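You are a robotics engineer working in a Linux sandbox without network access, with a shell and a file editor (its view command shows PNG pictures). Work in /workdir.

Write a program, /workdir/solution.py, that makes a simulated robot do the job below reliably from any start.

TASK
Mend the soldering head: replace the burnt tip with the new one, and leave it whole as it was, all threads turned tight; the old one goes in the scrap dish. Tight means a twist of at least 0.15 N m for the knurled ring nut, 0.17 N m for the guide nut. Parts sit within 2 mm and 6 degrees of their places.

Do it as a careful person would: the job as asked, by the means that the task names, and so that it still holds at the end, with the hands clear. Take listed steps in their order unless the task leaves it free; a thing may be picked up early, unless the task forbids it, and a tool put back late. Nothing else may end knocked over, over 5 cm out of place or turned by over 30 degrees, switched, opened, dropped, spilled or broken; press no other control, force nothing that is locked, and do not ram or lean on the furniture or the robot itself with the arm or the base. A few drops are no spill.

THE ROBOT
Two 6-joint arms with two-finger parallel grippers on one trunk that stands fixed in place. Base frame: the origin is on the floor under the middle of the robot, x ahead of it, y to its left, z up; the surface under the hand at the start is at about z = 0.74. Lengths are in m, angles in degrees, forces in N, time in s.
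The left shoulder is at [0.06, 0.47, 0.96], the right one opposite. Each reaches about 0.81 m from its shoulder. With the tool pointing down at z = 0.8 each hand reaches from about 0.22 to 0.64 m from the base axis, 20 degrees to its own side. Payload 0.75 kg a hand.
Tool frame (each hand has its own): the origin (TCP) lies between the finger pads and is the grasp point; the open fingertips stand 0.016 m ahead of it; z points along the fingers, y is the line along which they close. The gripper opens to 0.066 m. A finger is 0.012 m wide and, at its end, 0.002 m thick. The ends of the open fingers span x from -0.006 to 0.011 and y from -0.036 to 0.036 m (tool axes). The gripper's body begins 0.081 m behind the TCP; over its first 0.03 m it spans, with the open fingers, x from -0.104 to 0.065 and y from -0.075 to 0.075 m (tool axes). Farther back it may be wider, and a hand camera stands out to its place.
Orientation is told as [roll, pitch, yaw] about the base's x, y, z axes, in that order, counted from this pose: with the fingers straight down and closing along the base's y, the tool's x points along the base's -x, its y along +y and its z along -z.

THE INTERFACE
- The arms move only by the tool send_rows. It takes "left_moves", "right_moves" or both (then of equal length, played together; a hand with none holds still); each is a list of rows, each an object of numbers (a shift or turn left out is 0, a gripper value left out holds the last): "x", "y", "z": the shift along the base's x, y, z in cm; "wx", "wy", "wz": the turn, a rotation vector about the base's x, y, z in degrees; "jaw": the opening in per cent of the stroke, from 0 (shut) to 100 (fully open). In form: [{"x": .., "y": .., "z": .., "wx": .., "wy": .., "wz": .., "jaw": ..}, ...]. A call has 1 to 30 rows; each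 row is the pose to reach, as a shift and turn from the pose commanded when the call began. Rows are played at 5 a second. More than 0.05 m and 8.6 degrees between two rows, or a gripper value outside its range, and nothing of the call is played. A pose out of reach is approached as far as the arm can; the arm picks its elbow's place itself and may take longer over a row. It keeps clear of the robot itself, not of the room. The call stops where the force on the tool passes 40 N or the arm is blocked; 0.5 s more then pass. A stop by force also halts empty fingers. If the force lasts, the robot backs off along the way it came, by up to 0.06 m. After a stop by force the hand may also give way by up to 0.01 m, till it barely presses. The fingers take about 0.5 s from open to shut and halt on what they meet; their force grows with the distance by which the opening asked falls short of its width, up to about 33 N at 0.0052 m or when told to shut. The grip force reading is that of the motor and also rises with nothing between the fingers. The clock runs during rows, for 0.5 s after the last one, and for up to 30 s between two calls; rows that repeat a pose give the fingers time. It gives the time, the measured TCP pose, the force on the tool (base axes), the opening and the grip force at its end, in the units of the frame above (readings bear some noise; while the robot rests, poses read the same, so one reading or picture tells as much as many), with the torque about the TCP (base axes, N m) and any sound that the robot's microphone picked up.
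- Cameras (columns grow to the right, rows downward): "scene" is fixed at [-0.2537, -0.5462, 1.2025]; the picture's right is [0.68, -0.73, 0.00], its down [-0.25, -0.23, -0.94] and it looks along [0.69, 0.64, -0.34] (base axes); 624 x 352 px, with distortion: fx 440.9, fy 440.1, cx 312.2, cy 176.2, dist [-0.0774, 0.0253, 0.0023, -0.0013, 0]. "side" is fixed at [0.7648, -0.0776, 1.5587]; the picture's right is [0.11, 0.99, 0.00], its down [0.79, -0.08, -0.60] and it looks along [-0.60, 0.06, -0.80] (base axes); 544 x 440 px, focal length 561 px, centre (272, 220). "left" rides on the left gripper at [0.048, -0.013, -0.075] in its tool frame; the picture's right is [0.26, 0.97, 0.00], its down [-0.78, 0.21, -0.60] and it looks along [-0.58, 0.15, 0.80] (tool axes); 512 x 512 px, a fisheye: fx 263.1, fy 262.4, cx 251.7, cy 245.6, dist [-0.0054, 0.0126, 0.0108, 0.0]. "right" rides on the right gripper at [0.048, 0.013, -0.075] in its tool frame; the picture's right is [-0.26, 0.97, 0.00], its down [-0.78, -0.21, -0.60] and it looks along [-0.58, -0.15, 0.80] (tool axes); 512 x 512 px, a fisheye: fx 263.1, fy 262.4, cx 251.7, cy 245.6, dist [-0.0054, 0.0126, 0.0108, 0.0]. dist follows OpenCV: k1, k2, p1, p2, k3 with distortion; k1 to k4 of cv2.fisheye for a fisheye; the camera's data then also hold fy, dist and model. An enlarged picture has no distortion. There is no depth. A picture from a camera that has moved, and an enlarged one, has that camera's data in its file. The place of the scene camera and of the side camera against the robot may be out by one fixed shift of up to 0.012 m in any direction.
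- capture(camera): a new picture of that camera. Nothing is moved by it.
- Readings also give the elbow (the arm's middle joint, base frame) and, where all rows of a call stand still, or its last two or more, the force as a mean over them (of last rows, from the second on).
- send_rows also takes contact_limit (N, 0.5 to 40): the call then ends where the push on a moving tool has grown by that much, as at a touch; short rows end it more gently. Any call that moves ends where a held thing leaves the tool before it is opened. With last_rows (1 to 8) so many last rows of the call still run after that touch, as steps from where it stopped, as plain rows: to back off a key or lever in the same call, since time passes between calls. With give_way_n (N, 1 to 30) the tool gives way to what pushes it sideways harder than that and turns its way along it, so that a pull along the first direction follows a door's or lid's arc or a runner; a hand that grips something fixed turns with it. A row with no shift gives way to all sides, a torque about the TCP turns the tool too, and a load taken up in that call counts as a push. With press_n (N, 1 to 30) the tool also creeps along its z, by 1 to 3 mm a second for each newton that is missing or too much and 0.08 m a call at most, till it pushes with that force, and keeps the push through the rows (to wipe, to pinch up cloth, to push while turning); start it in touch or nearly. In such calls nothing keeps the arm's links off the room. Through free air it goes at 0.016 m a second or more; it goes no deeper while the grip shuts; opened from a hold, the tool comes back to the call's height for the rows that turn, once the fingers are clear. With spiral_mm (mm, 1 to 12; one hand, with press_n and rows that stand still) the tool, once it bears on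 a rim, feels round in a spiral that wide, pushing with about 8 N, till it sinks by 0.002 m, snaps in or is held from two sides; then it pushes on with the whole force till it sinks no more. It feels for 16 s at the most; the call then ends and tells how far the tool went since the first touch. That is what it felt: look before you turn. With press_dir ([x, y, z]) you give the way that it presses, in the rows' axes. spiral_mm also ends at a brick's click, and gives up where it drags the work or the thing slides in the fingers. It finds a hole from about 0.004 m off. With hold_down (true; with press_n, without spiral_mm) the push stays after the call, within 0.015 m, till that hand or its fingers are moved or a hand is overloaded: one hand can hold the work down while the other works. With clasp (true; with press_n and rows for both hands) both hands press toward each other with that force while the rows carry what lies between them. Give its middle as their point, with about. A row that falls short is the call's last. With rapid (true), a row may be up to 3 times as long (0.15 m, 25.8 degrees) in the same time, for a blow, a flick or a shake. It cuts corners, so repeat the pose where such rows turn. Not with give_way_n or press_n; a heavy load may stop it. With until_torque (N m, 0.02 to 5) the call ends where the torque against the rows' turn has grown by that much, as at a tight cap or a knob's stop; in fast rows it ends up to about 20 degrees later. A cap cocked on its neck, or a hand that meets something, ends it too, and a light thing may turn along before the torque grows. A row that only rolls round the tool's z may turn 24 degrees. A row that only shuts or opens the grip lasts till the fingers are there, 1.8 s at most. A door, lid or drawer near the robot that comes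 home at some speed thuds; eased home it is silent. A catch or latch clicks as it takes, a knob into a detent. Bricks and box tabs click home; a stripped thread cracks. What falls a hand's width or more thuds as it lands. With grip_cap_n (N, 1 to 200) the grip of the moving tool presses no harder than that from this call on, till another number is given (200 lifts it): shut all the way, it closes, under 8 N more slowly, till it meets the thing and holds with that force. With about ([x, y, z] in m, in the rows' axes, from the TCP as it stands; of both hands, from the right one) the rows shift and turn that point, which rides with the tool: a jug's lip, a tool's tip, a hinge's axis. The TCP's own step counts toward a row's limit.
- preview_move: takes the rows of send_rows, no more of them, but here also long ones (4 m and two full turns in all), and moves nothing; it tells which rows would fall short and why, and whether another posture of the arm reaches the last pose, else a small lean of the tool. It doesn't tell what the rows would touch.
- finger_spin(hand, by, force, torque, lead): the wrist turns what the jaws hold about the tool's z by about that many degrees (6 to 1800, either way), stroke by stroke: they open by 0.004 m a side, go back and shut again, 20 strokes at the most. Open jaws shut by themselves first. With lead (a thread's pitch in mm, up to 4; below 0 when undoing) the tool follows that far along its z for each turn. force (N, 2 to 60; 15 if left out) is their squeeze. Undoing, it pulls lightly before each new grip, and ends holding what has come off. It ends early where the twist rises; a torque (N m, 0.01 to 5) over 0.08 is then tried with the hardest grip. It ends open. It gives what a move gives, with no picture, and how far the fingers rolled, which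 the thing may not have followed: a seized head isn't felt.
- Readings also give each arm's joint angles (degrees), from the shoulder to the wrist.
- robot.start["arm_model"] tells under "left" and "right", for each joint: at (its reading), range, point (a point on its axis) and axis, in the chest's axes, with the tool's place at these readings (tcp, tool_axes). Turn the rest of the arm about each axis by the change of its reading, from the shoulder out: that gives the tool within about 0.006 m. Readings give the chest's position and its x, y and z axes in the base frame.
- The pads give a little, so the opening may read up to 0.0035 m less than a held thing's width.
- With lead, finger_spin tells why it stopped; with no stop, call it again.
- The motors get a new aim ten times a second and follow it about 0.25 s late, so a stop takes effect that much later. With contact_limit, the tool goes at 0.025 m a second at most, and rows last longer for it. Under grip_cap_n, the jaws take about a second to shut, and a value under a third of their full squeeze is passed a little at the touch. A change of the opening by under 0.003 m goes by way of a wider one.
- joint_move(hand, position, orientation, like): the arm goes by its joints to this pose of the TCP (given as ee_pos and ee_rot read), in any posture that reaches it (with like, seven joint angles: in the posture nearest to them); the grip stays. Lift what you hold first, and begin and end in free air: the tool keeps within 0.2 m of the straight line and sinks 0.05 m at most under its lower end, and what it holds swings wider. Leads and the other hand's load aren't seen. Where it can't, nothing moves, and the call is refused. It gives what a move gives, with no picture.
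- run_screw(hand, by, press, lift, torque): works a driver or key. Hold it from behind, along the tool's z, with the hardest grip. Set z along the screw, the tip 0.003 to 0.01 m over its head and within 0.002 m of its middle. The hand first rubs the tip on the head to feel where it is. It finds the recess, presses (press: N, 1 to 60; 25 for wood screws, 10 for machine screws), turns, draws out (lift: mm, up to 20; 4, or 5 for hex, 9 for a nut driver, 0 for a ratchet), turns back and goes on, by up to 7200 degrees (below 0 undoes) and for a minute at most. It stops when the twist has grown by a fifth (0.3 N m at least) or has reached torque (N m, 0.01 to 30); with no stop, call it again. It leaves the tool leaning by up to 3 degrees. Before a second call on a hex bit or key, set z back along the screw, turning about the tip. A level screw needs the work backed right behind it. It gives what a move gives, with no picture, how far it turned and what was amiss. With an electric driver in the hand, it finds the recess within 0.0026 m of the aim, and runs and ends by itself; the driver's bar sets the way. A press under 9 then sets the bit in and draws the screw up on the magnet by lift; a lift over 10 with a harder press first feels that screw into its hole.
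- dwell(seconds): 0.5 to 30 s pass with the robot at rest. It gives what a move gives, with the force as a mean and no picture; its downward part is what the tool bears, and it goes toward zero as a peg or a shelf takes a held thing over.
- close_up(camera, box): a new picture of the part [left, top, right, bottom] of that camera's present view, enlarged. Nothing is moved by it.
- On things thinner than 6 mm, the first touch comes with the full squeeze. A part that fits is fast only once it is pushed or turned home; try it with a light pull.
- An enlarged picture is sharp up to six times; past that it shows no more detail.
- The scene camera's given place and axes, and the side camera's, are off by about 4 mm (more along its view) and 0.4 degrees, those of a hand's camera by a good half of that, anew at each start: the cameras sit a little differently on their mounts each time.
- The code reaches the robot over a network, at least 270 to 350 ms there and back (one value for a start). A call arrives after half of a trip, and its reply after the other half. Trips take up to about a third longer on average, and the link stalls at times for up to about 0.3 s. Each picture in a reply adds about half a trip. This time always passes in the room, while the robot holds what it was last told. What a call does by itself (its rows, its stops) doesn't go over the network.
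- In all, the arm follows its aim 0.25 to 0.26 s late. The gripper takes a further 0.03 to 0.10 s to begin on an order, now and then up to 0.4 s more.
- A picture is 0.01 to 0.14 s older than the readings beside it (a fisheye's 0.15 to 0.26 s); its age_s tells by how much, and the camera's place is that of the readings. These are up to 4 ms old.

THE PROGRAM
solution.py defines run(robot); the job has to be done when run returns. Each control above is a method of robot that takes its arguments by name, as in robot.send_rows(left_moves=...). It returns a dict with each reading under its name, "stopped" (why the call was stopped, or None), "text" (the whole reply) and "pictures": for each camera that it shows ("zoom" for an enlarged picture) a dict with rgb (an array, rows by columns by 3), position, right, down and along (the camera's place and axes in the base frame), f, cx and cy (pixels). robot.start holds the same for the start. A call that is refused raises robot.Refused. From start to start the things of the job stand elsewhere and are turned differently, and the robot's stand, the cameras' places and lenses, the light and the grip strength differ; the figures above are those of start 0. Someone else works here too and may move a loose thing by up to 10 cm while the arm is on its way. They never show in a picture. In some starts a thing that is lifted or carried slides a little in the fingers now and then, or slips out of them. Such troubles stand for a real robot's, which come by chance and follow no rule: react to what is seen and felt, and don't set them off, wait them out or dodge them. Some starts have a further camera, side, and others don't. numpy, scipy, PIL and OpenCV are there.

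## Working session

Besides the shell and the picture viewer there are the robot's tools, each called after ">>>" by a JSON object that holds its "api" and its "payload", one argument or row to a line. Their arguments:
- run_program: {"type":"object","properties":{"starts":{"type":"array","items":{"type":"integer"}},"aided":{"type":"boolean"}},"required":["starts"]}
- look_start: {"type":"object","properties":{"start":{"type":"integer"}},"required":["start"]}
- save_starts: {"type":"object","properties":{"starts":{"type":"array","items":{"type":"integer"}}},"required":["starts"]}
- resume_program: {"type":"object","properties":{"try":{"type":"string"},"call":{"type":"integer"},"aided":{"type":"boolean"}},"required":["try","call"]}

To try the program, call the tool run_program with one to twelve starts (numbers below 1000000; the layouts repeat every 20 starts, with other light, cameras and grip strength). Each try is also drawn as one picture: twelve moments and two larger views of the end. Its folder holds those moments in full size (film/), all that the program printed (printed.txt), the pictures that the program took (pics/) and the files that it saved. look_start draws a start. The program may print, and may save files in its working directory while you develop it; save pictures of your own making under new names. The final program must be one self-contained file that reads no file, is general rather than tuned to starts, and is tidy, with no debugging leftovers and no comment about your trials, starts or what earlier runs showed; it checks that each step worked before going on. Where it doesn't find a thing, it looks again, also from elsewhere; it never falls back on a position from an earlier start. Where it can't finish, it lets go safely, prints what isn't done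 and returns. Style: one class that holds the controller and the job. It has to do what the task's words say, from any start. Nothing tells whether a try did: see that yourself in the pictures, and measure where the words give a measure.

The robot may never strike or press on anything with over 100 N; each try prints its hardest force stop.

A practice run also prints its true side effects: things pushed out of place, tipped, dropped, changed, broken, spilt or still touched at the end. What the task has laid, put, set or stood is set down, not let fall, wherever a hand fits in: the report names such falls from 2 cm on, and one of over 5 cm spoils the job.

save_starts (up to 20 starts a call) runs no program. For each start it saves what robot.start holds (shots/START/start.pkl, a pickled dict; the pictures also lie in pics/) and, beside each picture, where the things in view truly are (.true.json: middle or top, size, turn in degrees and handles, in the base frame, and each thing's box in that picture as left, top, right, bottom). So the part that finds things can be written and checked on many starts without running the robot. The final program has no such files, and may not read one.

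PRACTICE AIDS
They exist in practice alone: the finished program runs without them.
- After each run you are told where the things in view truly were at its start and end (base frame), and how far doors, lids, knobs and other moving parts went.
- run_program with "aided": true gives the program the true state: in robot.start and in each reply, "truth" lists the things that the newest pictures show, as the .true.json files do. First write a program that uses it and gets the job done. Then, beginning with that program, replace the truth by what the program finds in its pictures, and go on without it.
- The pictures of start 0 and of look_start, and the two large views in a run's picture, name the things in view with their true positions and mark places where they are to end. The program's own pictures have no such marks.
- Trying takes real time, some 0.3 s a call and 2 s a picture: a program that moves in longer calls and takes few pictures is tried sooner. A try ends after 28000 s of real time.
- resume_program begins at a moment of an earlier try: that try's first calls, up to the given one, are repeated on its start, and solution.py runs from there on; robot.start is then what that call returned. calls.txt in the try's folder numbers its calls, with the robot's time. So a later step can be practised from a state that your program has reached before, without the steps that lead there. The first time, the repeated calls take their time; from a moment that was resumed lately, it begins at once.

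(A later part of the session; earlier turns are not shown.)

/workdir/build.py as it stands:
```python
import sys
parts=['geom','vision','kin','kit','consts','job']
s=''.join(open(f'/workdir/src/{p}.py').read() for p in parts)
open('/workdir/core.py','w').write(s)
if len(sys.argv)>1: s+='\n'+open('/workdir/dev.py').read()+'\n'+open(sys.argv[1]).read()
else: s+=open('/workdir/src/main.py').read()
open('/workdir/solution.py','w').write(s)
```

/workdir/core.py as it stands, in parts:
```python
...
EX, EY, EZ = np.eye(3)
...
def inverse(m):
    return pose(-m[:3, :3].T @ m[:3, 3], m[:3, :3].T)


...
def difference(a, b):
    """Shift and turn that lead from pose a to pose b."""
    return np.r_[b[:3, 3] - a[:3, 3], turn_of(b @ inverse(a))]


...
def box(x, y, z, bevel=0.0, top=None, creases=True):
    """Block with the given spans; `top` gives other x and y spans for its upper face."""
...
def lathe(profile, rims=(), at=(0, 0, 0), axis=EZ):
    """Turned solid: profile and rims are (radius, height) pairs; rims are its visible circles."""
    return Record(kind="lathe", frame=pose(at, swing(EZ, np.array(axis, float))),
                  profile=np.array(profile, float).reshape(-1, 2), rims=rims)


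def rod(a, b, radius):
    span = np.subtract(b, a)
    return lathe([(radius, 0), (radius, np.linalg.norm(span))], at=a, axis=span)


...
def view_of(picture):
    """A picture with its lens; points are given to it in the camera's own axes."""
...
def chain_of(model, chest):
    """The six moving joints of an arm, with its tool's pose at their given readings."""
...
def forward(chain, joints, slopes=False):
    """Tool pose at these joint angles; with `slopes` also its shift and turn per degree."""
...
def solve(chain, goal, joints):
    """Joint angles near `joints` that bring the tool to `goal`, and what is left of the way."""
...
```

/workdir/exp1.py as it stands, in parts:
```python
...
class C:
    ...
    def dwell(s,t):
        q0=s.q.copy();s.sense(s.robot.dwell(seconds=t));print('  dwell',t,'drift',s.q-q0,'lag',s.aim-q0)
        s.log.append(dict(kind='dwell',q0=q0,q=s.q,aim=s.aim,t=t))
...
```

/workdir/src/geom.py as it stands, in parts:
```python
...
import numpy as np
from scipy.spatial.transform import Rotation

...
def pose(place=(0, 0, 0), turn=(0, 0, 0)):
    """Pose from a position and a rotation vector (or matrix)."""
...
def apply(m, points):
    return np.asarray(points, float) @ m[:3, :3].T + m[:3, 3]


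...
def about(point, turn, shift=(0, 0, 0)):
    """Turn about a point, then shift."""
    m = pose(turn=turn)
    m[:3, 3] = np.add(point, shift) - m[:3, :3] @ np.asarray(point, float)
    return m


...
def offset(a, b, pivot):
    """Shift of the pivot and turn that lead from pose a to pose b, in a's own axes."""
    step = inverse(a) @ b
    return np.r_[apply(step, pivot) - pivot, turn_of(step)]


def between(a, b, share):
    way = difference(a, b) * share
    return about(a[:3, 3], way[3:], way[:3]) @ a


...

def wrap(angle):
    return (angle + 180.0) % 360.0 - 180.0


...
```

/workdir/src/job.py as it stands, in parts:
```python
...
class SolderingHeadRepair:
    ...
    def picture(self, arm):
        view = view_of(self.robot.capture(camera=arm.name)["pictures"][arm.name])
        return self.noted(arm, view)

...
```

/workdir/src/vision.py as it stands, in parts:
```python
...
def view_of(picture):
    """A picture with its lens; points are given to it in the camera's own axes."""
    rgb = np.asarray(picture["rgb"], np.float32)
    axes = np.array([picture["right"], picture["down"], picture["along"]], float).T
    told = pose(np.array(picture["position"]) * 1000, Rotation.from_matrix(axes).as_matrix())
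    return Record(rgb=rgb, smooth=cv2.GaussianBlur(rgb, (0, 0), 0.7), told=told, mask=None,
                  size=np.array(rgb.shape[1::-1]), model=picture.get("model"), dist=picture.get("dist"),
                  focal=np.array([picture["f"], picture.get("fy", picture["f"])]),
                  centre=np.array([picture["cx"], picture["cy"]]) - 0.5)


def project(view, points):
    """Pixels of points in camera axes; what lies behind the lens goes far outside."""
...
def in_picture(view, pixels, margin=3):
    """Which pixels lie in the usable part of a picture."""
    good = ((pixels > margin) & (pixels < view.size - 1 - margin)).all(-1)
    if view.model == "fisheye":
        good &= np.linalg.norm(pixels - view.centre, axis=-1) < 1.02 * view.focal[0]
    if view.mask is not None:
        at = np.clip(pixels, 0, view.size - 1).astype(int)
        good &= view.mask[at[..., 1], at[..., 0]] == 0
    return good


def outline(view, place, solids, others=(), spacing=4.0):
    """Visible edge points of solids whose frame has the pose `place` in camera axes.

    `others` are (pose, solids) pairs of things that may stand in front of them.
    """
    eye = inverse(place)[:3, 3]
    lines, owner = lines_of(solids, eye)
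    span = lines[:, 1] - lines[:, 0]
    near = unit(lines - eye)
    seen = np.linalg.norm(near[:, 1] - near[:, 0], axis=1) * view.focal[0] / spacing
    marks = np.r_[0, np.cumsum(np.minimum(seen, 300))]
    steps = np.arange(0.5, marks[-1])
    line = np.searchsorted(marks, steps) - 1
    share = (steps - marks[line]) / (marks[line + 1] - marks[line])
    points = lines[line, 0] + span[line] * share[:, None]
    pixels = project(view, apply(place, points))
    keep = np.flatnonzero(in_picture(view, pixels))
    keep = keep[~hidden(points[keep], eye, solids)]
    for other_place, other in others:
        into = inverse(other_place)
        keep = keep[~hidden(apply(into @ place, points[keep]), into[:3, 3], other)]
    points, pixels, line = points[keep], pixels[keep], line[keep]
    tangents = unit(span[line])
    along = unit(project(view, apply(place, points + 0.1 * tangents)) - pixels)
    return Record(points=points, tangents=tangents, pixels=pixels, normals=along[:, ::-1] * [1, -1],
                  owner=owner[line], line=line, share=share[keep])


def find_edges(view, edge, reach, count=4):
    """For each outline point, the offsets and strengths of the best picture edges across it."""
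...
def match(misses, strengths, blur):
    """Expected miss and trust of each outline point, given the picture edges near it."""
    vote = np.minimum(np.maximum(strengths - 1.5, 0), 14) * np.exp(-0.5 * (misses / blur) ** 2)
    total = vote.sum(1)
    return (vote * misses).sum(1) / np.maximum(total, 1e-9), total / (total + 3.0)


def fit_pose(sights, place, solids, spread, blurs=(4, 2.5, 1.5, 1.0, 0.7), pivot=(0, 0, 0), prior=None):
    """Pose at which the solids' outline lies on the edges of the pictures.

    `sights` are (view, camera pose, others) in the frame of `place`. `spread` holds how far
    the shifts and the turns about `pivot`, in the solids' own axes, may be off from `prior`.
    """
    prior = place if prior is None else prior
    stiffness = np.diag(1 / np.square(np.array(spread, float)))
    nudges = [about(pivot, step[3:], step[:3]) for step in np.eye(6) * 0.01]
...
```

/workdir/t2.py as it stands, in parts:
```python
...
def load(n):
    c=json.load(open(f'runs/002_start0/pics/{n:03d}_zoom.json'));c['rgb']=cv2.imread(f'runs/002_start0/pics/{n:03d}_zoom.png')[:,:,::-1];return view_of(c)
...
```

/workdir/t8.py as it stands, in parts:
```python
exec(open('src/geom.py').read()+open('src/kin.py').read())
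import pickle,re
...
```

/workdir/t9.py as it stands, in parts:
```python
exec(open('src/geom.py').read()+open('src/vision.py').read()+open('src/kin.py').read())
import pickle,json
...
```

View /workdir/v/a.png

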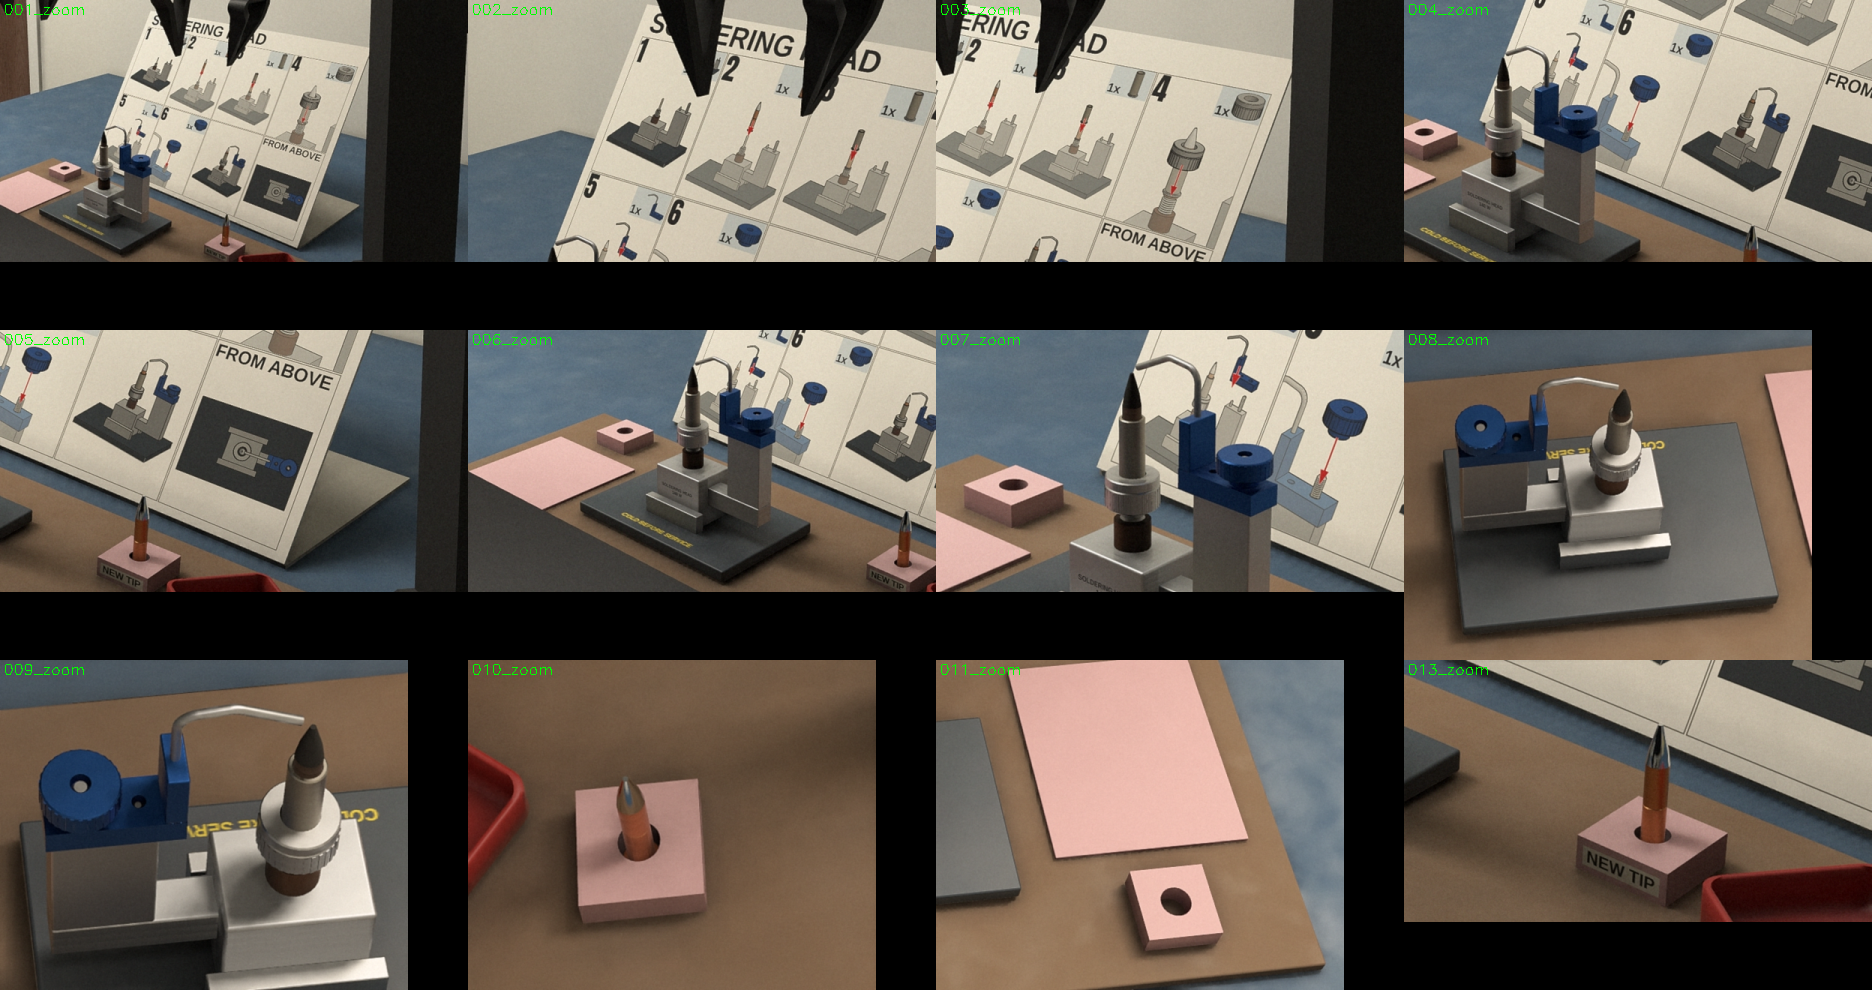

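```bash
cd /workdir && cp -r src src_old && python - <<'EOF'
import re
g=open('src/geom.py').read()
g=g.replace('''def between(a, b, share):''','''def adjoint(m):
    """Turns a small shift and turn, told in the axes of a pose, into those of its parent."""
    axes = m[:3, :3]
    return np.block([[axes, np.radians(np.cross(m[:3, 3], axes.T).T)], [np.zeros((3, 3)), axes]])


def stepped(place, steps, pivot):
    """Copies of a pose, each shifted and turned about the pivot by one of the steps (own axes)."""
    moves = np.tile(np.eye(4), (len(steps), 1, 1))
    moves[:, :3, :3] = Rotation.from_rotvec(steps[:, 3:], degrees=True).as_matrix()
    moves[:, :3, 3] = pivot + steps[:, :3] - moves[:, :3, :3] @ pivot
    return place @ moves


def between(a, b, share):''')
g=g.replace('''def wrap(angle):''','''def heading_of(m):
    """Bearing of the x axis of a pose."""
    return math.degrees(math.atan2(m[1, 0], m[0, 0]))


def wrap(angle):''')
g=g.replace("from scipy.spatial.transform import Rotation","from scipy.linalg import block_diag\nfrom scipy.spatial.transform import Rotation")
open('src/geom.py','w').write(g)
v=open('src/vision.py').read()
i=v.index('def fit_pose(')
v=v[:i]+'''def fit_pose(view, start, expected, doubt, body, others, blurs):
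    """Pose in camera axes, near `start`, at which a body's outline lies on the picture's edges.

    `doubt` is the covariance of the body's shift and turn, in its own axes, around `expected`.
    """
    place, stiffness = start, np.linalg.inv(doubt)
    nudges = np.r_[np.zeros((1, 6)), np.eye(6) * 0.01]
    for blur in blurs:
        edge = outline(view, place, body.solids, others, max(3.0, 1.5 * blur))
        if len(edge.points) < 8:
            return Record(place=place, agreement=0.0, points=len(edge.points), doubt=doubt)
        offsets, strengths = find_edges(view, edge, math.ceil(2.5 * blur))
        for _ in range(4):
            moved = np.array([((project(view, apply(near, edge.points)) - edge.pixels) * edge.normals).sum(1)
                              for near in stepped(place, nudges, body.middle)])
            slopes = (moved[1:] - moved[0]).T / 0.01
            miss, trust = match(offsets - moved[0][:, None], strengths, blur)
            weighted = slopes.T * trust / (4 * blur ** 2)
            information = stiffness + weighted @ slopes
            step = np.linalg.solve(information, weighted @ miss - stiffness @ offset(expected, place, body.middle))
            place = place @ about(body.middle, step[3:], step[:3])
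    return Record(place=place, agreement=np.mean(trust * (np.abs(miss) < 1.2 * blur)), points=len(miss),
                  doubt=np.linalg.inv(information))


def edge_maps(view, blur):
    """For eight directions, how much edge of that direction lies near each pixel."""
    if not view.maps:
        dx = cv2.Sobel(view.smooth, cv2.CV_32F, 1, 0) / 8
        dy = cv2.Sobel(view.smooth, cv2.CV_32F, 0, 1) / 8
        xx, yy, xy = (dx * dx).mean(2), (dy * dy).mean(2), (dx * dy).mean(2)
        strength = np.clip((np.sqrt(xx + yy) - 2.0) / 5.0, 0, 1)
        doubled = np.arctan2(2 * xy, xx - yy)
        fits = (np.maximum(np.cos(doubled - np.float32(k * np.pi / 4)), 0) for k in range(8))
        view.maps[0] = [strength * (fit * fit * fit - 0.21) for fit in fits]
    if blur not in view.maps:
        view.maps[blur] = np.array([cv2.GaussianBlur(sharp, (0, 0), blur) for sharp in view.maps[0]])
    return view.maps[blur]


def edge_scores(view, blur, places, edge):
    """How well edge points agree with the picture for each of many poses in camera axes."""
    maps, scores = edge_maps(view, blur), []
    for chunk in np.array_split(places, 1 + len(places) * len(edge.points) // 100000):
        turns = chunk[:, :3, :3].transpose(0, 2, 1)
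        spots = edge.points @ turns + chunk[:, None, :3, 3]
        pixels = project(view, spots)
        along = project(view, spots + edge.tangents @ turns) - pixels
        direction = np.rint(np.arctan2(-along[..., 0], along[..., 1]) * 8 / np.pi).astype(int) % 8
        at = np.rint(np.clip(pixels, 0, view.size - 1)).astype(int)
        scores.append((maps[direction, at[..., 1], at[..., 0]] * in_picture(view, pixels)).sum(1))
    return np.concatenate(scores)


def track(view, expected, doubt, body, others):
    """Finds a body near its expected pose: by trying poses within the doubt, then by fitting."""
    edge = outline(view, expected, body.solids, others, 6)
    if len(edge.points) < 6:
        return Record(place=expected, agreement=0.0, points=0, doubt=doubt)
    few = slice(None, None, 1 + len(edge.points) // 120)
    edge = Record(**{name: values[few] for name, values in vars(edge).items()})
    root = np.linalg.cholesky(doubt).T
    shifts = [project(view, apply(near, edge.points)) - edge.pixels for near in stepped(expected, root, body.middle)]
    spread = math.sqrt(np.square((shifts * edge.normals).sum(2)).sum(0).mean())
    random, best, scale = np.random.default_rng(0), np.zeros((1, 6)), 1.3
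    while spread * scale > 2.5:
        count = 2500 if spread * scale > 8 else 600
        tried = np.r_[best, best[random.integers(len(best), size=count)] + scale * random.normal(size=(count, 6))]
        blur = 5 if spread * scale > 16 else 3 if spread * scale > 6 else 2
        scores = edge_scores(view, blur, stepped(expected, tried @ root, body.middle), edge)
        scores -= 0.01 * scores.max() * np.square(tried).sum(1)
        best, scale = tried[np.argsort(-scores)[:8]], scale * 0.35
    start = stepped(expected, best[:1] @ root, body.middle)[0]
    return fit_pose(view, start, expected, doubt, body, others, (2.5, 1.5, 1.0, view.grain, view.grain))
'''
v=v.replace("told=told, mask=None,","told=told, maps={},\n                  grain=0.7 if picture.get(\"model\") else 1.0,")
v=v.replace('''    if view.mask is not None:
        at = np.clip(pixels, 0, view.size - 1).astype(int)
        good &= view.mask[at[..., 1], at[..., 0]] == 0
''','')
v=v.replace('''normals=along[:, ::-1] * [1, -1],
                  owner=owner[line], line=line, share=share[keep])''','''normals=along[:, ::-1] * [1, -1],
                  owner=owner[line])''')
open('src/vision.py','w').write(v)
EOF
cat runs/013_start2/pics/030_zoom.json; echo; cat runs/013_start2/pics/029_left.json
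```

```text
{"position": [0.374, 0.0749, 0.9559], "right": [0.9345, -0.3519, -0.0527], "down": [-0.254, -0.7635, 0.5938], "along": [-0.2492, -0.5414, -0.803], "f": 1015.0, "cx": 264.9, "cy": 365.6, "age_s": 0.155}
{"position": [0.3741, 0.0748, 0.9559], "right": [0.9345, -0.352, -0.0525], "down": [-0.254, -0.7634, 0.5939], "along": [-0.2491, -0.5416, -0.8029], "f": 263.1, "cx": 251.7, "cy": 245.6, "fy": 262.4, "dist": [-0.0054, 0.0126, 0.0108, 0.0], "model": "fisheye", "age_s": 0.175}
```

```bash
cd /workdir && cat > src/kit.py <<'EOF'


# ---------------------------------------------------------------- the kit and the hand
# The board and the stand have their origin on the floor, under the soldering head's axis.

STUD = np.array([0.0, -70.0, 0.0])
HOLDER = np.array([72.0, 165.0, 0.0])
NEW_TIP_BLOCK = np.array([50.0, -180.0, 0.0])
BOARD_TOP, PAD_TOP = 748.0, 751.0


def block_with_hole(at, radius):
    return [box((at[0] - 20, at[0] + 20), (at[1] - 20, at[1] + 20), (BOARD_TOP, 762)),
            lathe([], [(radius, 762)], at)]


BOARD = [
    box((-110, 110), (-280, 240), (740, BOARD_TOP), 1.6),
    box((-90.5, 34.5), (110.3, 220.1), (BOARD_TOP, 750.8)),      # pad
    *block_with_hole(HOLDER, 8.0),
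    *block_with_hole(NEW_TIP_BLOCK, 6.9),
]
STAND = [
    box((-55, 55), (-85, 85), (BOARD_TOP, 760), 1.35),           # base
    box((-19, 19), (-25, 25), (757, 804), 1.3),                  # body of the head
    box((19.4, 26.8), (-29.7, 29.7), (760, 776)),                # rails
    box((-26.8, -19.4), (-29.7, 29.7), (760, 776)),
    box((-7.8, 7.8), (-79.8, -25), (778.3, 794.3)),              # arm and post of the guide
    box((-7.8, 7.8), (-79.8, -46.3), (793, 848.1)),
    lathe([(8.9, 804), (8.9, 817)], [(8.9, 804)]),               # collar
]

# Each loose part has its origin in the middle of its foot.
TIP = [lathe([(6, 0), (6, 2), (4.5, 2), (4.5, 44.2), (3.6, 50.3), (1.0, 60)], [(6, 0), (6, 2)])]
SLEEVE = [lathe([(7.3, 0), (7.3, 2), (6.2, 2), (6.2, 36)], [(7.3, 0), (7.3, 2), (6.2, 36)])]
RING_NUT = [lathe([(13.1, 1), (13.1, 10), (12.5, 10), (12.5, 16.5)], [(13.1, 1), (12.5, 16.5), (6.55, 16.5)])]
GUIDE_NUT = [lathe([(6.9, 0), (6.9, 6), (12.5, 6), (12.5, 14)], [(12.5, 6), (12.5, 14), (3.3, 14)])]
WIRE = [(0, 28.6, 34), (0, 28.6, 52.9), (0, 32.5, 56.9), (0, 46, 58.5), (0, 66.8, 48.2)]
GUIDE = [box((-8.95, 8.95), (-11.7, 32), (0, 10.3)), box((-8.95, 8.95), (25.5, 32), (9, 34.3)),
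         lathe([], [(2.25, 10.3)], (0, 18.1, 0)), *(rod(a, b, 1.6) for a, b in zip(WIRE, WIRE[1:]))]
DISH = [box((-50, 50), (-35, 35), (0, 20))]


def fingers(gap, back=-25.0):
    """The two finger wedges in the tool frame, from their tips to `back`."""
    share = (16 - back) / 41
    x = (-1.9 - 14.6 * share, 8.0 + 7.9 * share)
    y = np.array([-0.1 + 4.1 * share, 1.7 + 18.7 * share]) + gap / 2
    return [box(x, side * y, (back, 16), top=((-1.9, 8.0), side * (gap / 2 + np.array([-0.1, 1.7]))), creases=False)
            for side in (1, -1)]


def pointing(heading, lean=0.0):
    """Tool axes with the fingers down, closing across `heading` and leaning out along it."""
    return (pose(turn=heading * EZ) @ pose(turn=-lean * EY))[:3, :3] @ np.diag([-1.0, 1.0, -1.0])
EOF
cat > src/consts.py <<'EOF'


# ---------------------------------------------------------------- how the arms behave

STROKE = 66.0
# Commanded minus reached joint angle after a move downward (first row) and upward (second row).
LAGS = np.array([[-0.15, -1.9, -0.85, -0.18, -0.2, -0.18], [0.12, -0.25, -0.1, 0.18, 0.2, 0.18]])
LAG_PLAY = np.array([0.15, 0.7, 0.4, 0.12, 0.15, 0.12])
LEARNING = np.array([0.3, 0.5, 0.25, 0.15, 0.15, 0.15])
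STILL = np.array([0.025, 0.08, 0.06, 0.06, 0.06, 0.15])
# How far the true joint angles lie from their readings, and how that changes over a long move.
SLIP = (1, 1, 1, 2.5, 2.5, 3)
SLIP_DRIFT = np.array([0.03, 0.05, 0.05, 0.15, 0.15, 0.15])
ROOT_DRIFT = np.array([0.4, 0.4, 0.5, 0, 0, 0])
EOF
cat > src/ctrl.py <<'EOF'


# ---------------------------------------------------------------- the controller and the job

class Trouble(Exception):
    """A step that could not be done."""


class SolderingHeadRepair:
    """Keeps a tree of frames (arms, cameras, things) whose places a Kalman filter takes from pictures."""

    def __init__(self, robot):
        self.robot = robot
        self.frames, self.doubt = [], np.zeros((0, 0))
        self.arms = [self.new_arm(name) for name in ("left", "right")]
        self.board = self.new_frame("board", None, np.eye(4), (12, 12, 2, 0, 0, 3), BOARD, (0, 0, 750))
        self.stand = self.new_frame("stand", self.board, np.eye(4), (1, 1, 0, 0, 0, 1), STAND, (0, -10, 790))

        def part(name, solids, home, height):
            frame = self.new_frame(name, self.stand, pose(home), (0.2, 0.2, 0.1, 0, 0, 0), solids, height / 2 * EZ)
            frame.home, frame.height = pose(home), height
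            return frame

        self.guide_nut = part("guide nut", GUIDE_NUT, STUD + 858 * EZ, 14)
        self.guide = part("wire guide", GUIDE, STUD + 848 * EZ, 34)
        self.ring_nut = part("ring nut", RING_NUT, 825 * EZ, 16)
        self.sleeve = part("sleeve", SLEEVE, 834 * EZ, 36)
        self.old_tip = part("burnt tip", TIP, 832 * EZ, 60)
        self.new_tip = part("new tip", TIP, 832 * EZ, 60)
        self.assume(self.new_tip, self.board, pose(NEW_TIP_BLOCK + BOARD_TOP * EZ), (0.6, 0.6, 0.1, 0.5, 0.5, 0))
        self.parts = [self.guide_nut, self.guide, self.ring_nut, self.sleeve, self.old_tip, self.new_tip]
        self.sense(robot.start)

    # ------------------------------------------------------------ frames and their doubt

    def new_frame(self, name, parent, place, spread, solids=(), middle=(0, 0, 0)):
        frame = Record(name=name, parent=parent, place=place, solids=solids, middle=np.array(middle, float),
                       chain=None, slot=slice(len(self.doubt), len(self.doubt) + 6))
        self.doubt = block_diag(self.doubt, np.diag(np.square(spread, dtype=float)))
        self.frames.append(frame)
        return frame

    def new_arm(self, name):
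        start = self.robot.start
        chain = chain_of(start["arm_model"][name], np.array(start["chest position"]) * 1000)
        root = self.new_frame(f"{name} shoulder", None, np.eye(4), (3, 3, 3, 0, 0, 0))
        arm = self.new_frame(name, root, None, SLIP, middle=(3, 0, 0))
        mount = inverse(chain.tool) @ view_of(start["pictures"][name]).told
        camera = self.new_frame(f"{name} camera", arm, mount, (2, 2, 2, 0.2, 0.2, 0.2))
        vars(arm).update(chain=chain, camera=camera, told_mount=mount, slip=np.zeros(6), seen_at=chain.at,
                         aim=None, lags=LAGS.copy())
        return arm

    def where(self, frame):
        """Believed pose of a frame in the base frame; an arm's frame is that of its tool."""
        own = forward(frame.chain, frame.joints + frame.slip) if frame.chain else frame.place
        return own if frame.parent is None else self.where(frame.parent) @ own

    def slopes(self, frame):
        """How a frame shifts and turns (base axes) with each value that the filter estimates."""
        if frame is None:
            return np.zeros((6, len(self.doubt)))
        slopes = self.slopes(frame.parent)
        if frame.chain:
            tool, own = forward(frame.chain, frame.joints + frame.slip, True)
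            slopes[:, frame.slot] = adjoint(pose(tool[:3, 3])) @ own
        else:
            slopes[:, frame.slot] = adjoint(self.where(frame) @ pose(frame.middle))
        return slopes

    def slopes_between(self, frame, other):
        """The same against another frame, in the first one's axes and about its middle."""
        return adjoint(inverse(self.where(frame) @ pose(frame.middle))) @ (self.slopes(frame) - self.slopes(other))

    def revise(self, change):
        for frame in self.frames:
            step = change[frame.slot]
            if frame.chain:
                frame.slip = frame.slip + step
            else:
                frame.place = frame.place @ about(frame.middle, step[3:], step[:3])

    def loosen(self, frame, spread, axes=None):
        """Admits that a frame may have moved by that much, in its own axes or in those of a base pose."""
        into = np.eye(6) if axes is None else adjoint(inverse(self.where(frame) @ pose(frame.middle)) @ axes)
        self.doubt[frame.slot, frame.slot] += into @ np.diag(np.square(spread)) @ into.T

    def assume(self, frame, parent, place, spread, axes=None):
        """Puts a frame at a known place of another one, forgetting what was believed of it."""
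        frame.parent, frame.place = parent, place
        self.doubt[frame.slot], self.doubt[:, frame.slot] = 0, 0
        self.loosen(frame, spread, axes)

    def attach(self, frame, parent):
        """Lets a frame, where it is, ride on another one."""
        change = np.eye(len(self.doubt))
        change[frame.slot] = self.slopes_between(frame, parent)
        self.doubt = change @ self.doubt @ change.T
        frame.parent, frame.place = parent, inverse(self.where(parent)) @ self.where(frame)

    # ------------------------------------------------------------ readings and moves

    def sense(self, reply):
        for arm in self.arms:
            read = lambda key: np.array(reply[f"{arm.name}_{key}"], float)
            axes = Rotation.from_euler("xyz", read("ee_rot"), degrees=True).as_matrix() @ pointing(0)
            arm.joints = solve(arm.chain, pose(read("ee_pos") * 1000, axes), read("joint angles")[arm.chain.moving])[0]
            arm.gap, arm.force, arm.torque = read("finger_gap") * 1000, read("contact_force"), read("wrist_torque")
            arm.solids = fingers(arm.gap)
        return reply

    def hand(self, arm, joints):
        """True pose of the tool at these joint readings."""
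        return arm.parent.place @ forward(arm.chain, joints + arm.slip)

    def joints_for(self, arm, goal, near=None):
        """Joint readings at which the tool truly is at `goal`; None where it cannot be."""
        near = arm.joints if near is None else near
        joints, miss = solve(arm.chain, inverse(arm.parent.place) @ goal, near + arm.slip)
        joints = joints - arm.slip
        inside = ((joints > arm.chain.range[:, 0] + 2) & (joints < arm.chain.range[:, 1] - 2)).all()
        return joints if miss < 0.05 and inside else None

    def swing_to(self, arm, joints):
        """Free-air move by the joints; it also makes the commanded pose known."""
        goal = forward(arm.chain, joints)
        angles = Rotation.from_matrix(goal[:3, :3] @ pointing(0)).as_euler("xyz", degrees=True)
        like = np.zeros(7)
        like[arm.chain.moving] = joints
        self.sense(self.robot.joint_move(hand=arm.name, position=(goal[:3, 3] / 1000).tolist(),
                                         orientation=angles.tolist(), like=like.tolist()))
        arm.aim = joints.copy()

    def send(self, arm, aims, gaps=None, **options):
        """Plays commanded joint angles, and finger gaps, as rows."""
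        gaps = [None] * len(aims) if gaps is None else gaps
        for first in range(0, len(aims), 30):
            origin, rows = forward(arm.chain, arm.aim), []
            for aim, gap in zip(aims[first:first + 30], gaps[first:first + 30]):
                way = difference(origin, forward(arm.chain, aim)) * [0.1, 0.1, 0.1, 1, 1, 1]
                rows.append(dict(zip(("x", "y", "z", "wx", "wy", "wz"), way.tolist())))
                if gap is not None:
                    rows[-1]["jaw"] = float(np.clip(100 * gap / STROKE, 0, 100))
            reply = self.sense(self.robot.send_rows(**{f"{arm.name}_moves": rows}, **options))
            arm.aim = aim.copy()
            if reply["stopped"]:
                arm.aim = arm.joints + arm.lags.mean(0)
                return reply["stopped"]
        return None

    def follow(self, arm, path, gap=None, free=True, relax=True):
        """Leads the joints along a path, taking up each one's friction lag where it sets off."""
        at, lag, aims = arm.joints, arm.aim - arm.joints, []
        way = np.zeros(6, int)
        for joints in path:
            way = np.where(np.abs(joints - at) > STILL, np.sign(joints - at), way).astype(int)
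            at = np.where(np.abs(joints - at) > STILL, joints, at)
            aims.append((at, way))
        sets_off = np.array([next((way[k] for _, way in aims if way[k]), 0) for k in range(6)])
        lag_for = lambda way: np.where(way == 0, lag, np.where(way > 0, arm.lags[1], arm.lags[0]))
        aims = [arm.joints + lag_for(sets_off)] + [at + lag_for(np.where(way, way, sets_off)) for at, way in aims]
        before, farthest = arm.joints, aims[-1]
        if relax:
            aims += [farthest, at + arm.lags.mean(0)]
        stop = self.send(arm, aims, [gap] * len(aims))
        if free and not stop:
            for k in np.flatnonzero(np.abs(at - before) > 2 * STILL):
                side = int(way[k] > 0)
                learnt = arm.lags[side, k] + LEARNING[k] * (farthest[k] - arm.joints[k] - arm.lags[side, k])
                arm.lags[side, k] = np.clip(learnt, LAGS[side, k] - LAG_PLAY[k], LAGS[side, k] + LAG_PLAY[k])
        return stop

    def glide(self, arm, goal, speed=100.0, gap=None, free=True):
        """Moves the tool on a straight line, setting off and ending softly."""
        start = self.where(arm)
        way = difference(start, goal)
        count = math.ceil(max(8 * np.linalg.norm(way[:3]) / speed, np.linalg.norm(way[3:]) / 4.5, 1))
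        path = [arm.joints]
        for share in 0.5 - 0.5 * np.cos(np.pi * np.arange(1, count + 1) / count):
            path.append(self.joints_for(arm, between(start, goal, share), path[-1]))
            if path[-1] is None:
                raise Trouble(f"the {arm.name} hand cannot reach {np.round(goal[:3, 3])}")
        return self.follow(arm, path[1:], gap, free)

    def miss(self, arm, goal, point):
        """Shift that `point` of the tool still has to make, and the turn, to be at `goal`."""
        now = self.where(arm)
        return np.r_[apply(goal, point) - apply(now, point), difference(now, goal)[3:]]

    def nudge(self, arm, goal, point):
        """Brings a point of the tool over its goal with the wrist alone, whose steps are finest."""
        miss = self.miss(arm, goal, point)
        slopes = np.array([self.miss(arm, self.hand(arm, arm.joints + step), point) for step in np.eye(6)[3:]]).T
        weights = np.array([1, 1, 0.05, 0.3, 0.3, 0.3])
        step = np.linalg.lstsq(slopes * weights[:, None], miss * weights, rcond=None)[0]
        step = np.r_[0, 0, 0, step * (np.abs(step) > STILL[3:] / 2)]
        lag = np.where(step > 0, arm.lags[1], arm.lags[0])
        self.send(arm, [np.where(step != 0, arm.joints + step + lag, arm.aim)])

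    def settle(self, arm, goal, point=(0, 0, 10), across=0.3, height=1.5, turn=0.9, tries=10):
        for _ in range(tries):
            miss = self.miss(arm, goal, point)
            if np.linalg.norm(miss[:2]) > 2.2 or abs(miss[2]) > height or np.linalg.norm(miss[3:]) > turn:
                self.glide(arm, goal, 30)
            elif np.linalg.norm(miss[:2]) > across:
                self.nudge(arm, goal, point)
            else:
                return True
        return False

    def set_gap(self, arm, gap):
        self.send(arm, [arm.aim] * 2, [gap] * 2)

    # ------------------------------------------------------------ seeing

    def picture(self, arm):
        return self.noted(arm, self.robot.capture(camera=arm.name)["pictures"][arm.name])

    def enlarged(self, whole, point, size):
        """Close-up of `size` mm around a point, from the camera that took the whole picture."""
        spot = apply(inverse(self.where(whole.arm.camera)), point)
        half = np.clip(whole.focal[0] * math.atan2(size / 2, np.linalg.norm(spot)), 43, 130)
        u, v = np.clip(project(whole, spot), half, whole.size - half)
        window = [int(u - half), int(v - half), int(u + half), int(v + half)]
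        return self.noted(whole.arm, self.robot.close_up(camera=whole.arm.name, box=window)["pictures"]["zoom"])

    def noted(self, arm, picture):
        """View of a hand camera; the farther the arm has moved, the less its calibration is trusted."""
        view = view_of(picture)
        view.arm = arm
        arm.joints = solve(arm.chain, view.told @ inverse(arm.told_mount), arm.joints)[0]
        moved = 0.03 + min(np.linalg.norm((arm.joints - arm.seen_at) * [1, 1, 1, 0.5, 0.5, 0.2]) / 30, 1.0)
        arm.seen_at = arm.joints
        self.loosen(arm, SLIP_DRIFT * math.sqrt(moved))
        self.loosen(arm.parent, ROOT_DRIFT * math.sqrt(moved))
        return view

    def in_the_way(self, view, body):
        """Poses in camera axes and solids of all that may hide a body."""
        back = inverse(self.where(view.arm.camera))
        things = [(thing, thing.solids) for thing in (self.board, self.stand, *self.parts)]
        things += [(arm, fingers(arm.gap, -70)) for arm in self.arms]
        return [(back @ self.where(thing), solids) for thing, solids in things if thing is not body]

    def observe(self, view, body, least=0.45):
        """Fits a body's outline to a view and, if it agrees, revises all frames by it."""
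        camera = view.arm.camera
        expect = lambda: inverse(self.where(camera)) @ self.where(body)
        slopes = self.slopes_between(body, camera)
        sight = apply(inverse(expect()), np.zeros(3)) - body.middle
        floor = block_diag(0.06 ** 2 * np.eye(3) + np.outer(sight, sight) * body_depth_share(body) ** 2,
                           np.eye(3) * body_turn_floor(body) ** 2)
        doubt = slopes @ self.doubt @ slopes.T + floor
        fit = track(view, expect(), doubt, body, self.in_the_way(view, body))
        miss = offset(expect(), fit.place, body.middle)
        fit.surprise = math.sqrt(miss @ np.linalg.solve(doubt, miss))
        view.fit = fit
        if fit.agreement < least or fit.points < 25 or fit.surprise > 7:
            return False
        gain = self.doubt @ slopes.T @ np.linalg.inv(doubt)
        self.revise(gain @ miss)
        left = offset(expect(), fit.place, body.middle) - (miss - slopes @ gain @ miss)
        self.revise(gain @ left)
        self.doubt = self.doubt - gain @ (doubt - fit.doubt) @ gain.T
        return True
EOF
cat > src/job.py <<'EOF'


def body_depth_share(body):
    return 0.001 if body.name in ("board", "stand") else 0.005


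def body_turn_floor(body):
    return 0.04 if body.name in ("board", "stand") else 0.3
EOF
sed -i "s/parts=.*/parts=['geom','vision','kin','kit','consts','ctrl','job']/" build.py
cat > dev.py <<'EOF'
import pickle,os,time,glob
np.set_printoptions(linewidth=200,suppress=True,precision=2)
COLS=[(0,255,0),(0,0,255),(255,0,255),(0,255,255),(255,255,0),(0,128,255),(255,255,255)]
def draw(view,items,scale=1):
    im=cv2.resize(np.clip(view.rgb,0,255).astype(np.uint8)[:,:,::-1],None,fx=scale,fy=scale,interpolation=cv2.INTER_CUBIC)
    for (place,solids,others),col in zip(items,COLS*5):
        e=outline(view,place,solids,others,6)
        for u in e.pixels: cv2.circle(im,tuple(int(x) for x in np.rint(((u+0.5)*scale-0.5)*16)),9,col,-1,cv2.LINE_AA,4)
    return im
class Spy:
    def __init__(s,robot,n=0): s.r=robot;s.n=n;s.start=robot.start;s.Refused=robot.Refused;s.truth={};s.last=robot.start;s.note(robot.start)
    def note(s,r):
        for t in r.get('truth') or []:
            if 'centre' in t:s.truth[t['name']]=t
    def __getattr__(s,k):
        f=getattr(s.r,k)
        def g(**a):
            s.n+=1;r=f(**a);s.note(r)
            if 't' in r:s.last=r
            if r.get('stopped'):print('  STOP',s.n,k,r['stopped'])
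            for l in r['text'].split('\n'):
                if 'sound' in l.lower() or 'heard' in l.lower():print('  SOUND',s.n,l)
            return r
        return g
MODELS={'board':'BOARD','stand':'STAND','guide nut':'GUIDE_NUT','wire guide':'GUIDE','ring nut':'RING_NUT','sleeve':'SLEEVE','burnt tip':'TIP','new tip':'TIP'}
TRUE={'stand':'service stand','ring nut':'knurled ring nut','sleeve':'tip sleeve','board':'brown kit board'}
class Dev(SolderingHeadRepair):
    verbose=False;keep=True
    def __init__(s,robot):
        super().__init__(Spy(robot));s.O=None
    @classmethod
    def resume(cls,robot,path):
        s=cls.__new__(cls);d,n=pickle.load(open(path,'rb'));vars(s).update(d);s.robot=Spy(robot,n)
        for f in s.frames:
            if f.name in MODELS:f.solids=globals()[MODELS[f.name]]
        return s
    def mark(s,name):
        s.sense(s.robot.dwell(seconds=0.5))
        pickle.dump(({k:v for k,v in vars(s).items() if k!='robot'},s.robot.n),open(f'state_{name}.pkl','wb'));print('MARK',name,s.robot.n)
    def seed(s):
        s.O=np.array(s.robot.truth['burnt tip']['centre'])*[1000,1000,0];s.board.place=pose(s.O)
    def tr(s,name):
        t=s.robot.truth.get(TRUE.get(name,name))
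        return None if t is None else f"{name}: {np.array(t['centre'])*1000-s.O} yaw {t['yaw']} tilt {t['tilt']}"
    def est(s,f):
        p=inverse(s.where(s.board))@s.where(f);return f"{f.name}~ {apply(p,getattr(f,'height',0)/2*EZ)} z {p[:2,2]*57.3} yaw {heading_of(p):.1f}"
    def show(s,view,tag):
        th=s.in_the_way(view,None)
        cv2.imwrite(f'd{s.robot.n:04d}_{tag}.png',draw(view,[(p,so,[t for t in th if t[0] is not p]) for p,so in th]))
        if s.keep:
            b=inverse(s.where(view.arm.camera))
            pickle.dump(dict(view={k:(v.astype(np.uint8) if k=='rgb' else v) for k,v in vars(view).items() if k not in('arm','maps','smooth','fit')},poses={f.name:b@s.where(f) for f in s.frames},gaps={a.name:a.gap for a in s.arms},arm=view.arm.name,truth=dict(s.robot.truth)),open(f'v{s.robot.n:04d}_{tag}.pkl','wb'))
    def observe(s,view,body,*a,**k):
        t=time.process_time();p=inverse(s.where(view.arm.camera))@s.where(body)
        ok=super().observe(view,body,*a,**k);f=view.fit
        if s.verbose or not ok:print(f'{s.robot.n:4d} obs {view.arm.name[0]}{"w" if view.model else "z"} {body.name:10s}',ok,'ag %.2f n %d sur %.1f'%(f.agreement,f.points,f.surprise),offset(p,f.place,body.middle),'%.2fs'%(time.process_time()-t))
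        return ok
    def state(s,arm,tag=''):
        h=inverse(s.where(s.board))@s.where(arm);print(f'{s.robot.n:4d} {tag:10s} tcp',h[:3,3],'z',h[:2,2]*57.3,'hd %.1f gap %.1f'%(wrap(heading_of(h)+180),arm.gap),'F',arm.force,'M',arm.torque,'g',s.robot.last.get(arm.name+'_gripper_force'))
EOF
cat > exp7.py <<'EOF'
def run(robot):
    s=Dev(robot);s.seed();L,R=s.arms;s.verbose=True
    for a in s.arms:
        v=s.picture(a);z=s.enlarged(v,apply(s.where(a),(5,0,5)),98);s.observe(z,a);s.show(z,'f')
        s.observe(v,s.stand);s.observe(v,s.board);s.show(v,'w')
    s.swing_to(R,np.array([10,0,90,0,90,10.]))
    B=lambda:s.where(s.board);S=lambda:s.where(s.stand)
    s.swing_to(L,s.joints_for(L,B()@pose((0,-40,980),pointing(0))))
    def lk(tag,*zoom):
        v=s.picture(L);s.observe(v,s.stand);s.observe(v,s.board);s.show(v,tag)
        for p in zoom:
            z=s.enlarged(v,apply(s.where(p),p.middle),50);s.observe(z,p);s.show(z,tag+'z')
    def st(g,**k):
        n=s.robot.n;ok=s.settle(L,g,**k);print('settle',ok,s.robot.n-n,s.miss(L,g,(0,0,10)))
    lk('0')
    at=lambda z,hd:S()@pose(STUD+z*EZ,pointing(hd))
    s.glide(L,at(945,-90),200,gap=40);lk('a')
    s.glide(L,at(900,-125),50,gap=34);lk('c',s.guide_nut);st(at(900,-125));s.glide(L,at(878,-125),30);st(at(878,-125));lk('d',s.guide_nut);st(at(878,-125))
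    s.mark('nut')
    E6=np.eye(6)[5];z=878
    for k in range(32):
        a=L.aim
        one=[a,a,a+E6*18,a+E6*36,a+E6*54,a+E6*70,a+E6*70,a+E6*70,a+E6*52,a+E6*34,a+E6*16,a,a];g=[21,21,21,21,21,21,21,32,32,32,32,32,32]
        s.send(L,one*2,g*2)
        if k%4==3:
            s.loosen(s.stand,(1,1,0,0,0,0.5));s.guide_nut.place=s.guide_nut.place@pose(1.5*EZ);s.loosen(s.guide_nut,(0.1,0.1,0.6,0,0,0))
            lk('e',s.guide_nut);z=s.guide_nut.place[2,3]+20;st(at(z,-125))
            print(k,s.tr('guide nut'),s.est(s.guide_nut),'\n  ',s.tr('stand'),s.est(s.stand))
        if k in(15,23):s.mark(f'k{k}')
    s.mark('end')
EOF
python build.py exp7.py; OMP_NUM_THREADS=1 python - <<'EOF'
import pickle,sys
exec(open('/workdir/core.py').read()+open('/workdir/dev.py').read())
import json
class Fake:
    Refused=Exception
for n in range(0,20,3):
    r=Fake();r.start=pickle.load(open(f'shots/{n}/start.pkl','rb'))
    r.start['truth']=json.load(open(glob.glob(f'shots/{n}/pics/*right*.true.json')[0]))['things']
    s=Dev(r);s.seed();s.verbose=True;s.keep=False
    for a in s.arms:
        v=s.noted(a,r.start['pictures'][a.name]);s.observe(v,a);s.observe(v,s.stand);s.observe(v,s.board)
EOF
```

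```text
   0 obs lw left       True ag 0.57 n 241 sur 0.8 [-0.45  0.35 -1.37  0.08  0.   -0.06] 0.12s
   0 obs lw stand      True ag 0.67 n 197 sur 1.0 [ 2.27  3.08 -1.79  0.56 -1.13 -2.84] 0.18s
   0 obs lw board      True ag 0.76 n 469 sur 1.4 [ 0.48  0.23 -1.03  0.48  0.5  -0.02] 0.05s
   0 obs rw right      True ag 0.56 n 247 sur 1.6 [ 1.05 -0.66 -3.06  0.04  0.07  0.04] 0.09s
   0 obs rw stand      True ag 0.46 n 161 sur 0.9 [14.43  1.85 -3.02  0.25 -1.56 -0.58] 0.19s
   0 obs rw board      True ag 0.69 n 360 sur 1.8 [-1.1  -1.73  2.65 -0.28  0.76 -0.62] 0.05s
   0 obs lw left       True ag 0.56 n 234 sur 2.2 [ 1.68  1.01  3.88 -0.09 -0.02  0.15] 0.09s
   0 obs lw stand      True ag 0.69 n 199 sur 0.6 [11.31 -6.1   3.15 -0.77 -0.72  1.24] 0.17s
   0 obs lw board      True ag 0.77 n 351 sur 1.3 [ 0.29 -0.83 -1.94 -0.3  -0.03 -0.02] 0.04s
   0 obs rw right      True ag 0.56 n 235 sur 1.4 [-0.14 -1.62  2.   -0.18 -0.05  0.1 ] 0.09s
   0 obs rw stand      True ag 0.58 n 198 sur 1.7 [18.05 12.58  6.34  2.57 -0.49 -3.95] 0.18s
   0 obs rw board      True ag 0.65 n 227 sur 2.2 [ 0.8  -1.3   2.12 -0.29 -1.    0.08] 0.04s
   0 obs lw left       True ag 0.54 n 233 sur 1.6 [-0.46  0.77  2.68 -0.11 -0.1   0.25] 0.10s
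   0 obs lw stand      True ag 0.62 n 191 sur 1.4 [  3.34 -12.     0.86  -1.77  -1.5    0.38] 0.13s
   0 obs lw board      True ag 0.78 n 397 sur 1.8 [-1.19  1.73  2.41  0.01  0.45 -0.25] 0.05s
   0 obs rw right      True ag 0.55 n 230 sur 2.4 [-2.83  0.27  3.51 -0.24 -0.26  0.11] 0.09s
   0 obs rw stand      True ag 0.68 n 163 sur 0.6 [ 5.36 -5.78  3.   -0.11 -0.65 -1.26] 0.15s
   0 obs rw board      True ag 0.74 n 338 sur 1.1 [ 0.37  0.72 -0.81  0.01  0.43  0.25] 0.04s
   0 obs lw left       True ag 0.53 n 238 sur 0.4 [ 0.39 -0.15  0.43 -0.05 -0.05  0.08] 0.10s
   0 obs lw stand      True ag 0.64 n 229 sur 1.6 [-6.25  3.98 -4.28  1.5   0.36 -6.63] 0.13s
   0 obs lw board      True ag 0.77 n 480 sur 1.2 [ 0.4   0.16 -0.23  0.23  0.45 -0.19] 0.05s
   0 obs rw right      True ag 0.53 n 249 sur 2.1 [ 3.37 -0.69 -2.56  0.   -0.08 -0.12] 0.09s
   0 obs rw stand      True ag 0.60 n 198 sur 1.2 [ 9.73  5.65  3.51 -0.04 -2.28  1.99] 0.17s
   0 obs rw board      True ag 0.73 n 324 sur 1.2 [ 0.82  0.46 -0.82  0.24 -0.21 -0.03] 0.04s
   0 obs lw left       True ag 0.54 n 230 sur 1.9 [-2.82 -0.07  2.43  0.13 -0.01 -0.1 ] 0.10s
   0 obs lw stand      True ag 0.61 n 256 sur 2.2 [ -8.95 -21.83   6.09  -4.9    1.02   2.27] 0.12s
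   0 obs lw board      True ag 0.73 n 474 sur 1.1 [ 0.74  0.24 -1.17  0.31  0.28  0.12] 0.05s
   0 obs rw right      True ag 0.54 n 231 sur 2.0 [-2.02  1.39  2.98 -0.22  0.03 -0.06] 0.09s
   0 obs rw stand      True ag 0.68 n 104 sur 0.8 [-8.24 -5.34  2.77 -0.27  0.35  0.8 ] 0.11s
   0 obs rw board      True ag 0.69 n 369 sur 2.2 [ 2.1   1.64 -3.09  0.73  0.72  0.86] 0.05s
   0 obs lw left       True ag 0.55 n 240 sur 1.2 [-1.56 -0.41 -1.19  0.17 -0.1  -0.19] 0.09s
   0 obs lw stand      True ag 0.59 n 240 sur 0.6 [-7.05  4.88 -3.69  0.16  1.24 -0.62] 0.13s
   0 obs lw board      True ag 0.78 n 402 sur 0.8 [-0.55  0.25  0.21  0.23  0.21  0.25] 0.05s
   0 obs rw right      True ag 0.53 n 243 sur 1.3 [ 1.11 -2.13 -0.95  0.02  0.08 -0.04] 0.09s
   0 obs rw stand      True ag 0.61 n 231 sur 1.9 [-26.97  -7.61  -1.29  -0.05   3.34   1.73] 0.15s
   0 obs rw board      True ag 0.68 n 340 sur 3.6 [ 1.87  1.71 -3.1   0.76  0.89  0.13] 0.05s
   0 obs lw left       True ag 0.56 n 238 sur 1.7 [-1.21  2.67 -0.83  0.05  0.12 -0.28] 0.10s
   0 obs lw stand      True ag 0.70 n 151 sur 2.7 [-23.41 -25.66  15.4   -3.61   4.67   3.81] 0.16s
   0 obs lw board      True ag 0.75 n 238 sur 1.8 [-0.71  2.73  1.81  0.28  0.73 -0.4 ] 0.04s
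   0 obs rw right      True ag 0.56 n 239 sur 1.1 [ 1.3   0.71  1.06  0.   -0.17 -0.08] 0.09s
   0 obs rw stand      True ag 0.58 n 249 sur 2.7 [-12.97   0.55   1.13   0.97  -0.12  -4.07] 0.19s
   0 obs rw board      True ag 0.70 n 326 sur 2.1 [-0.15 -0.97 -0.41 -0.13  0.16  0.65] 0.04s
```

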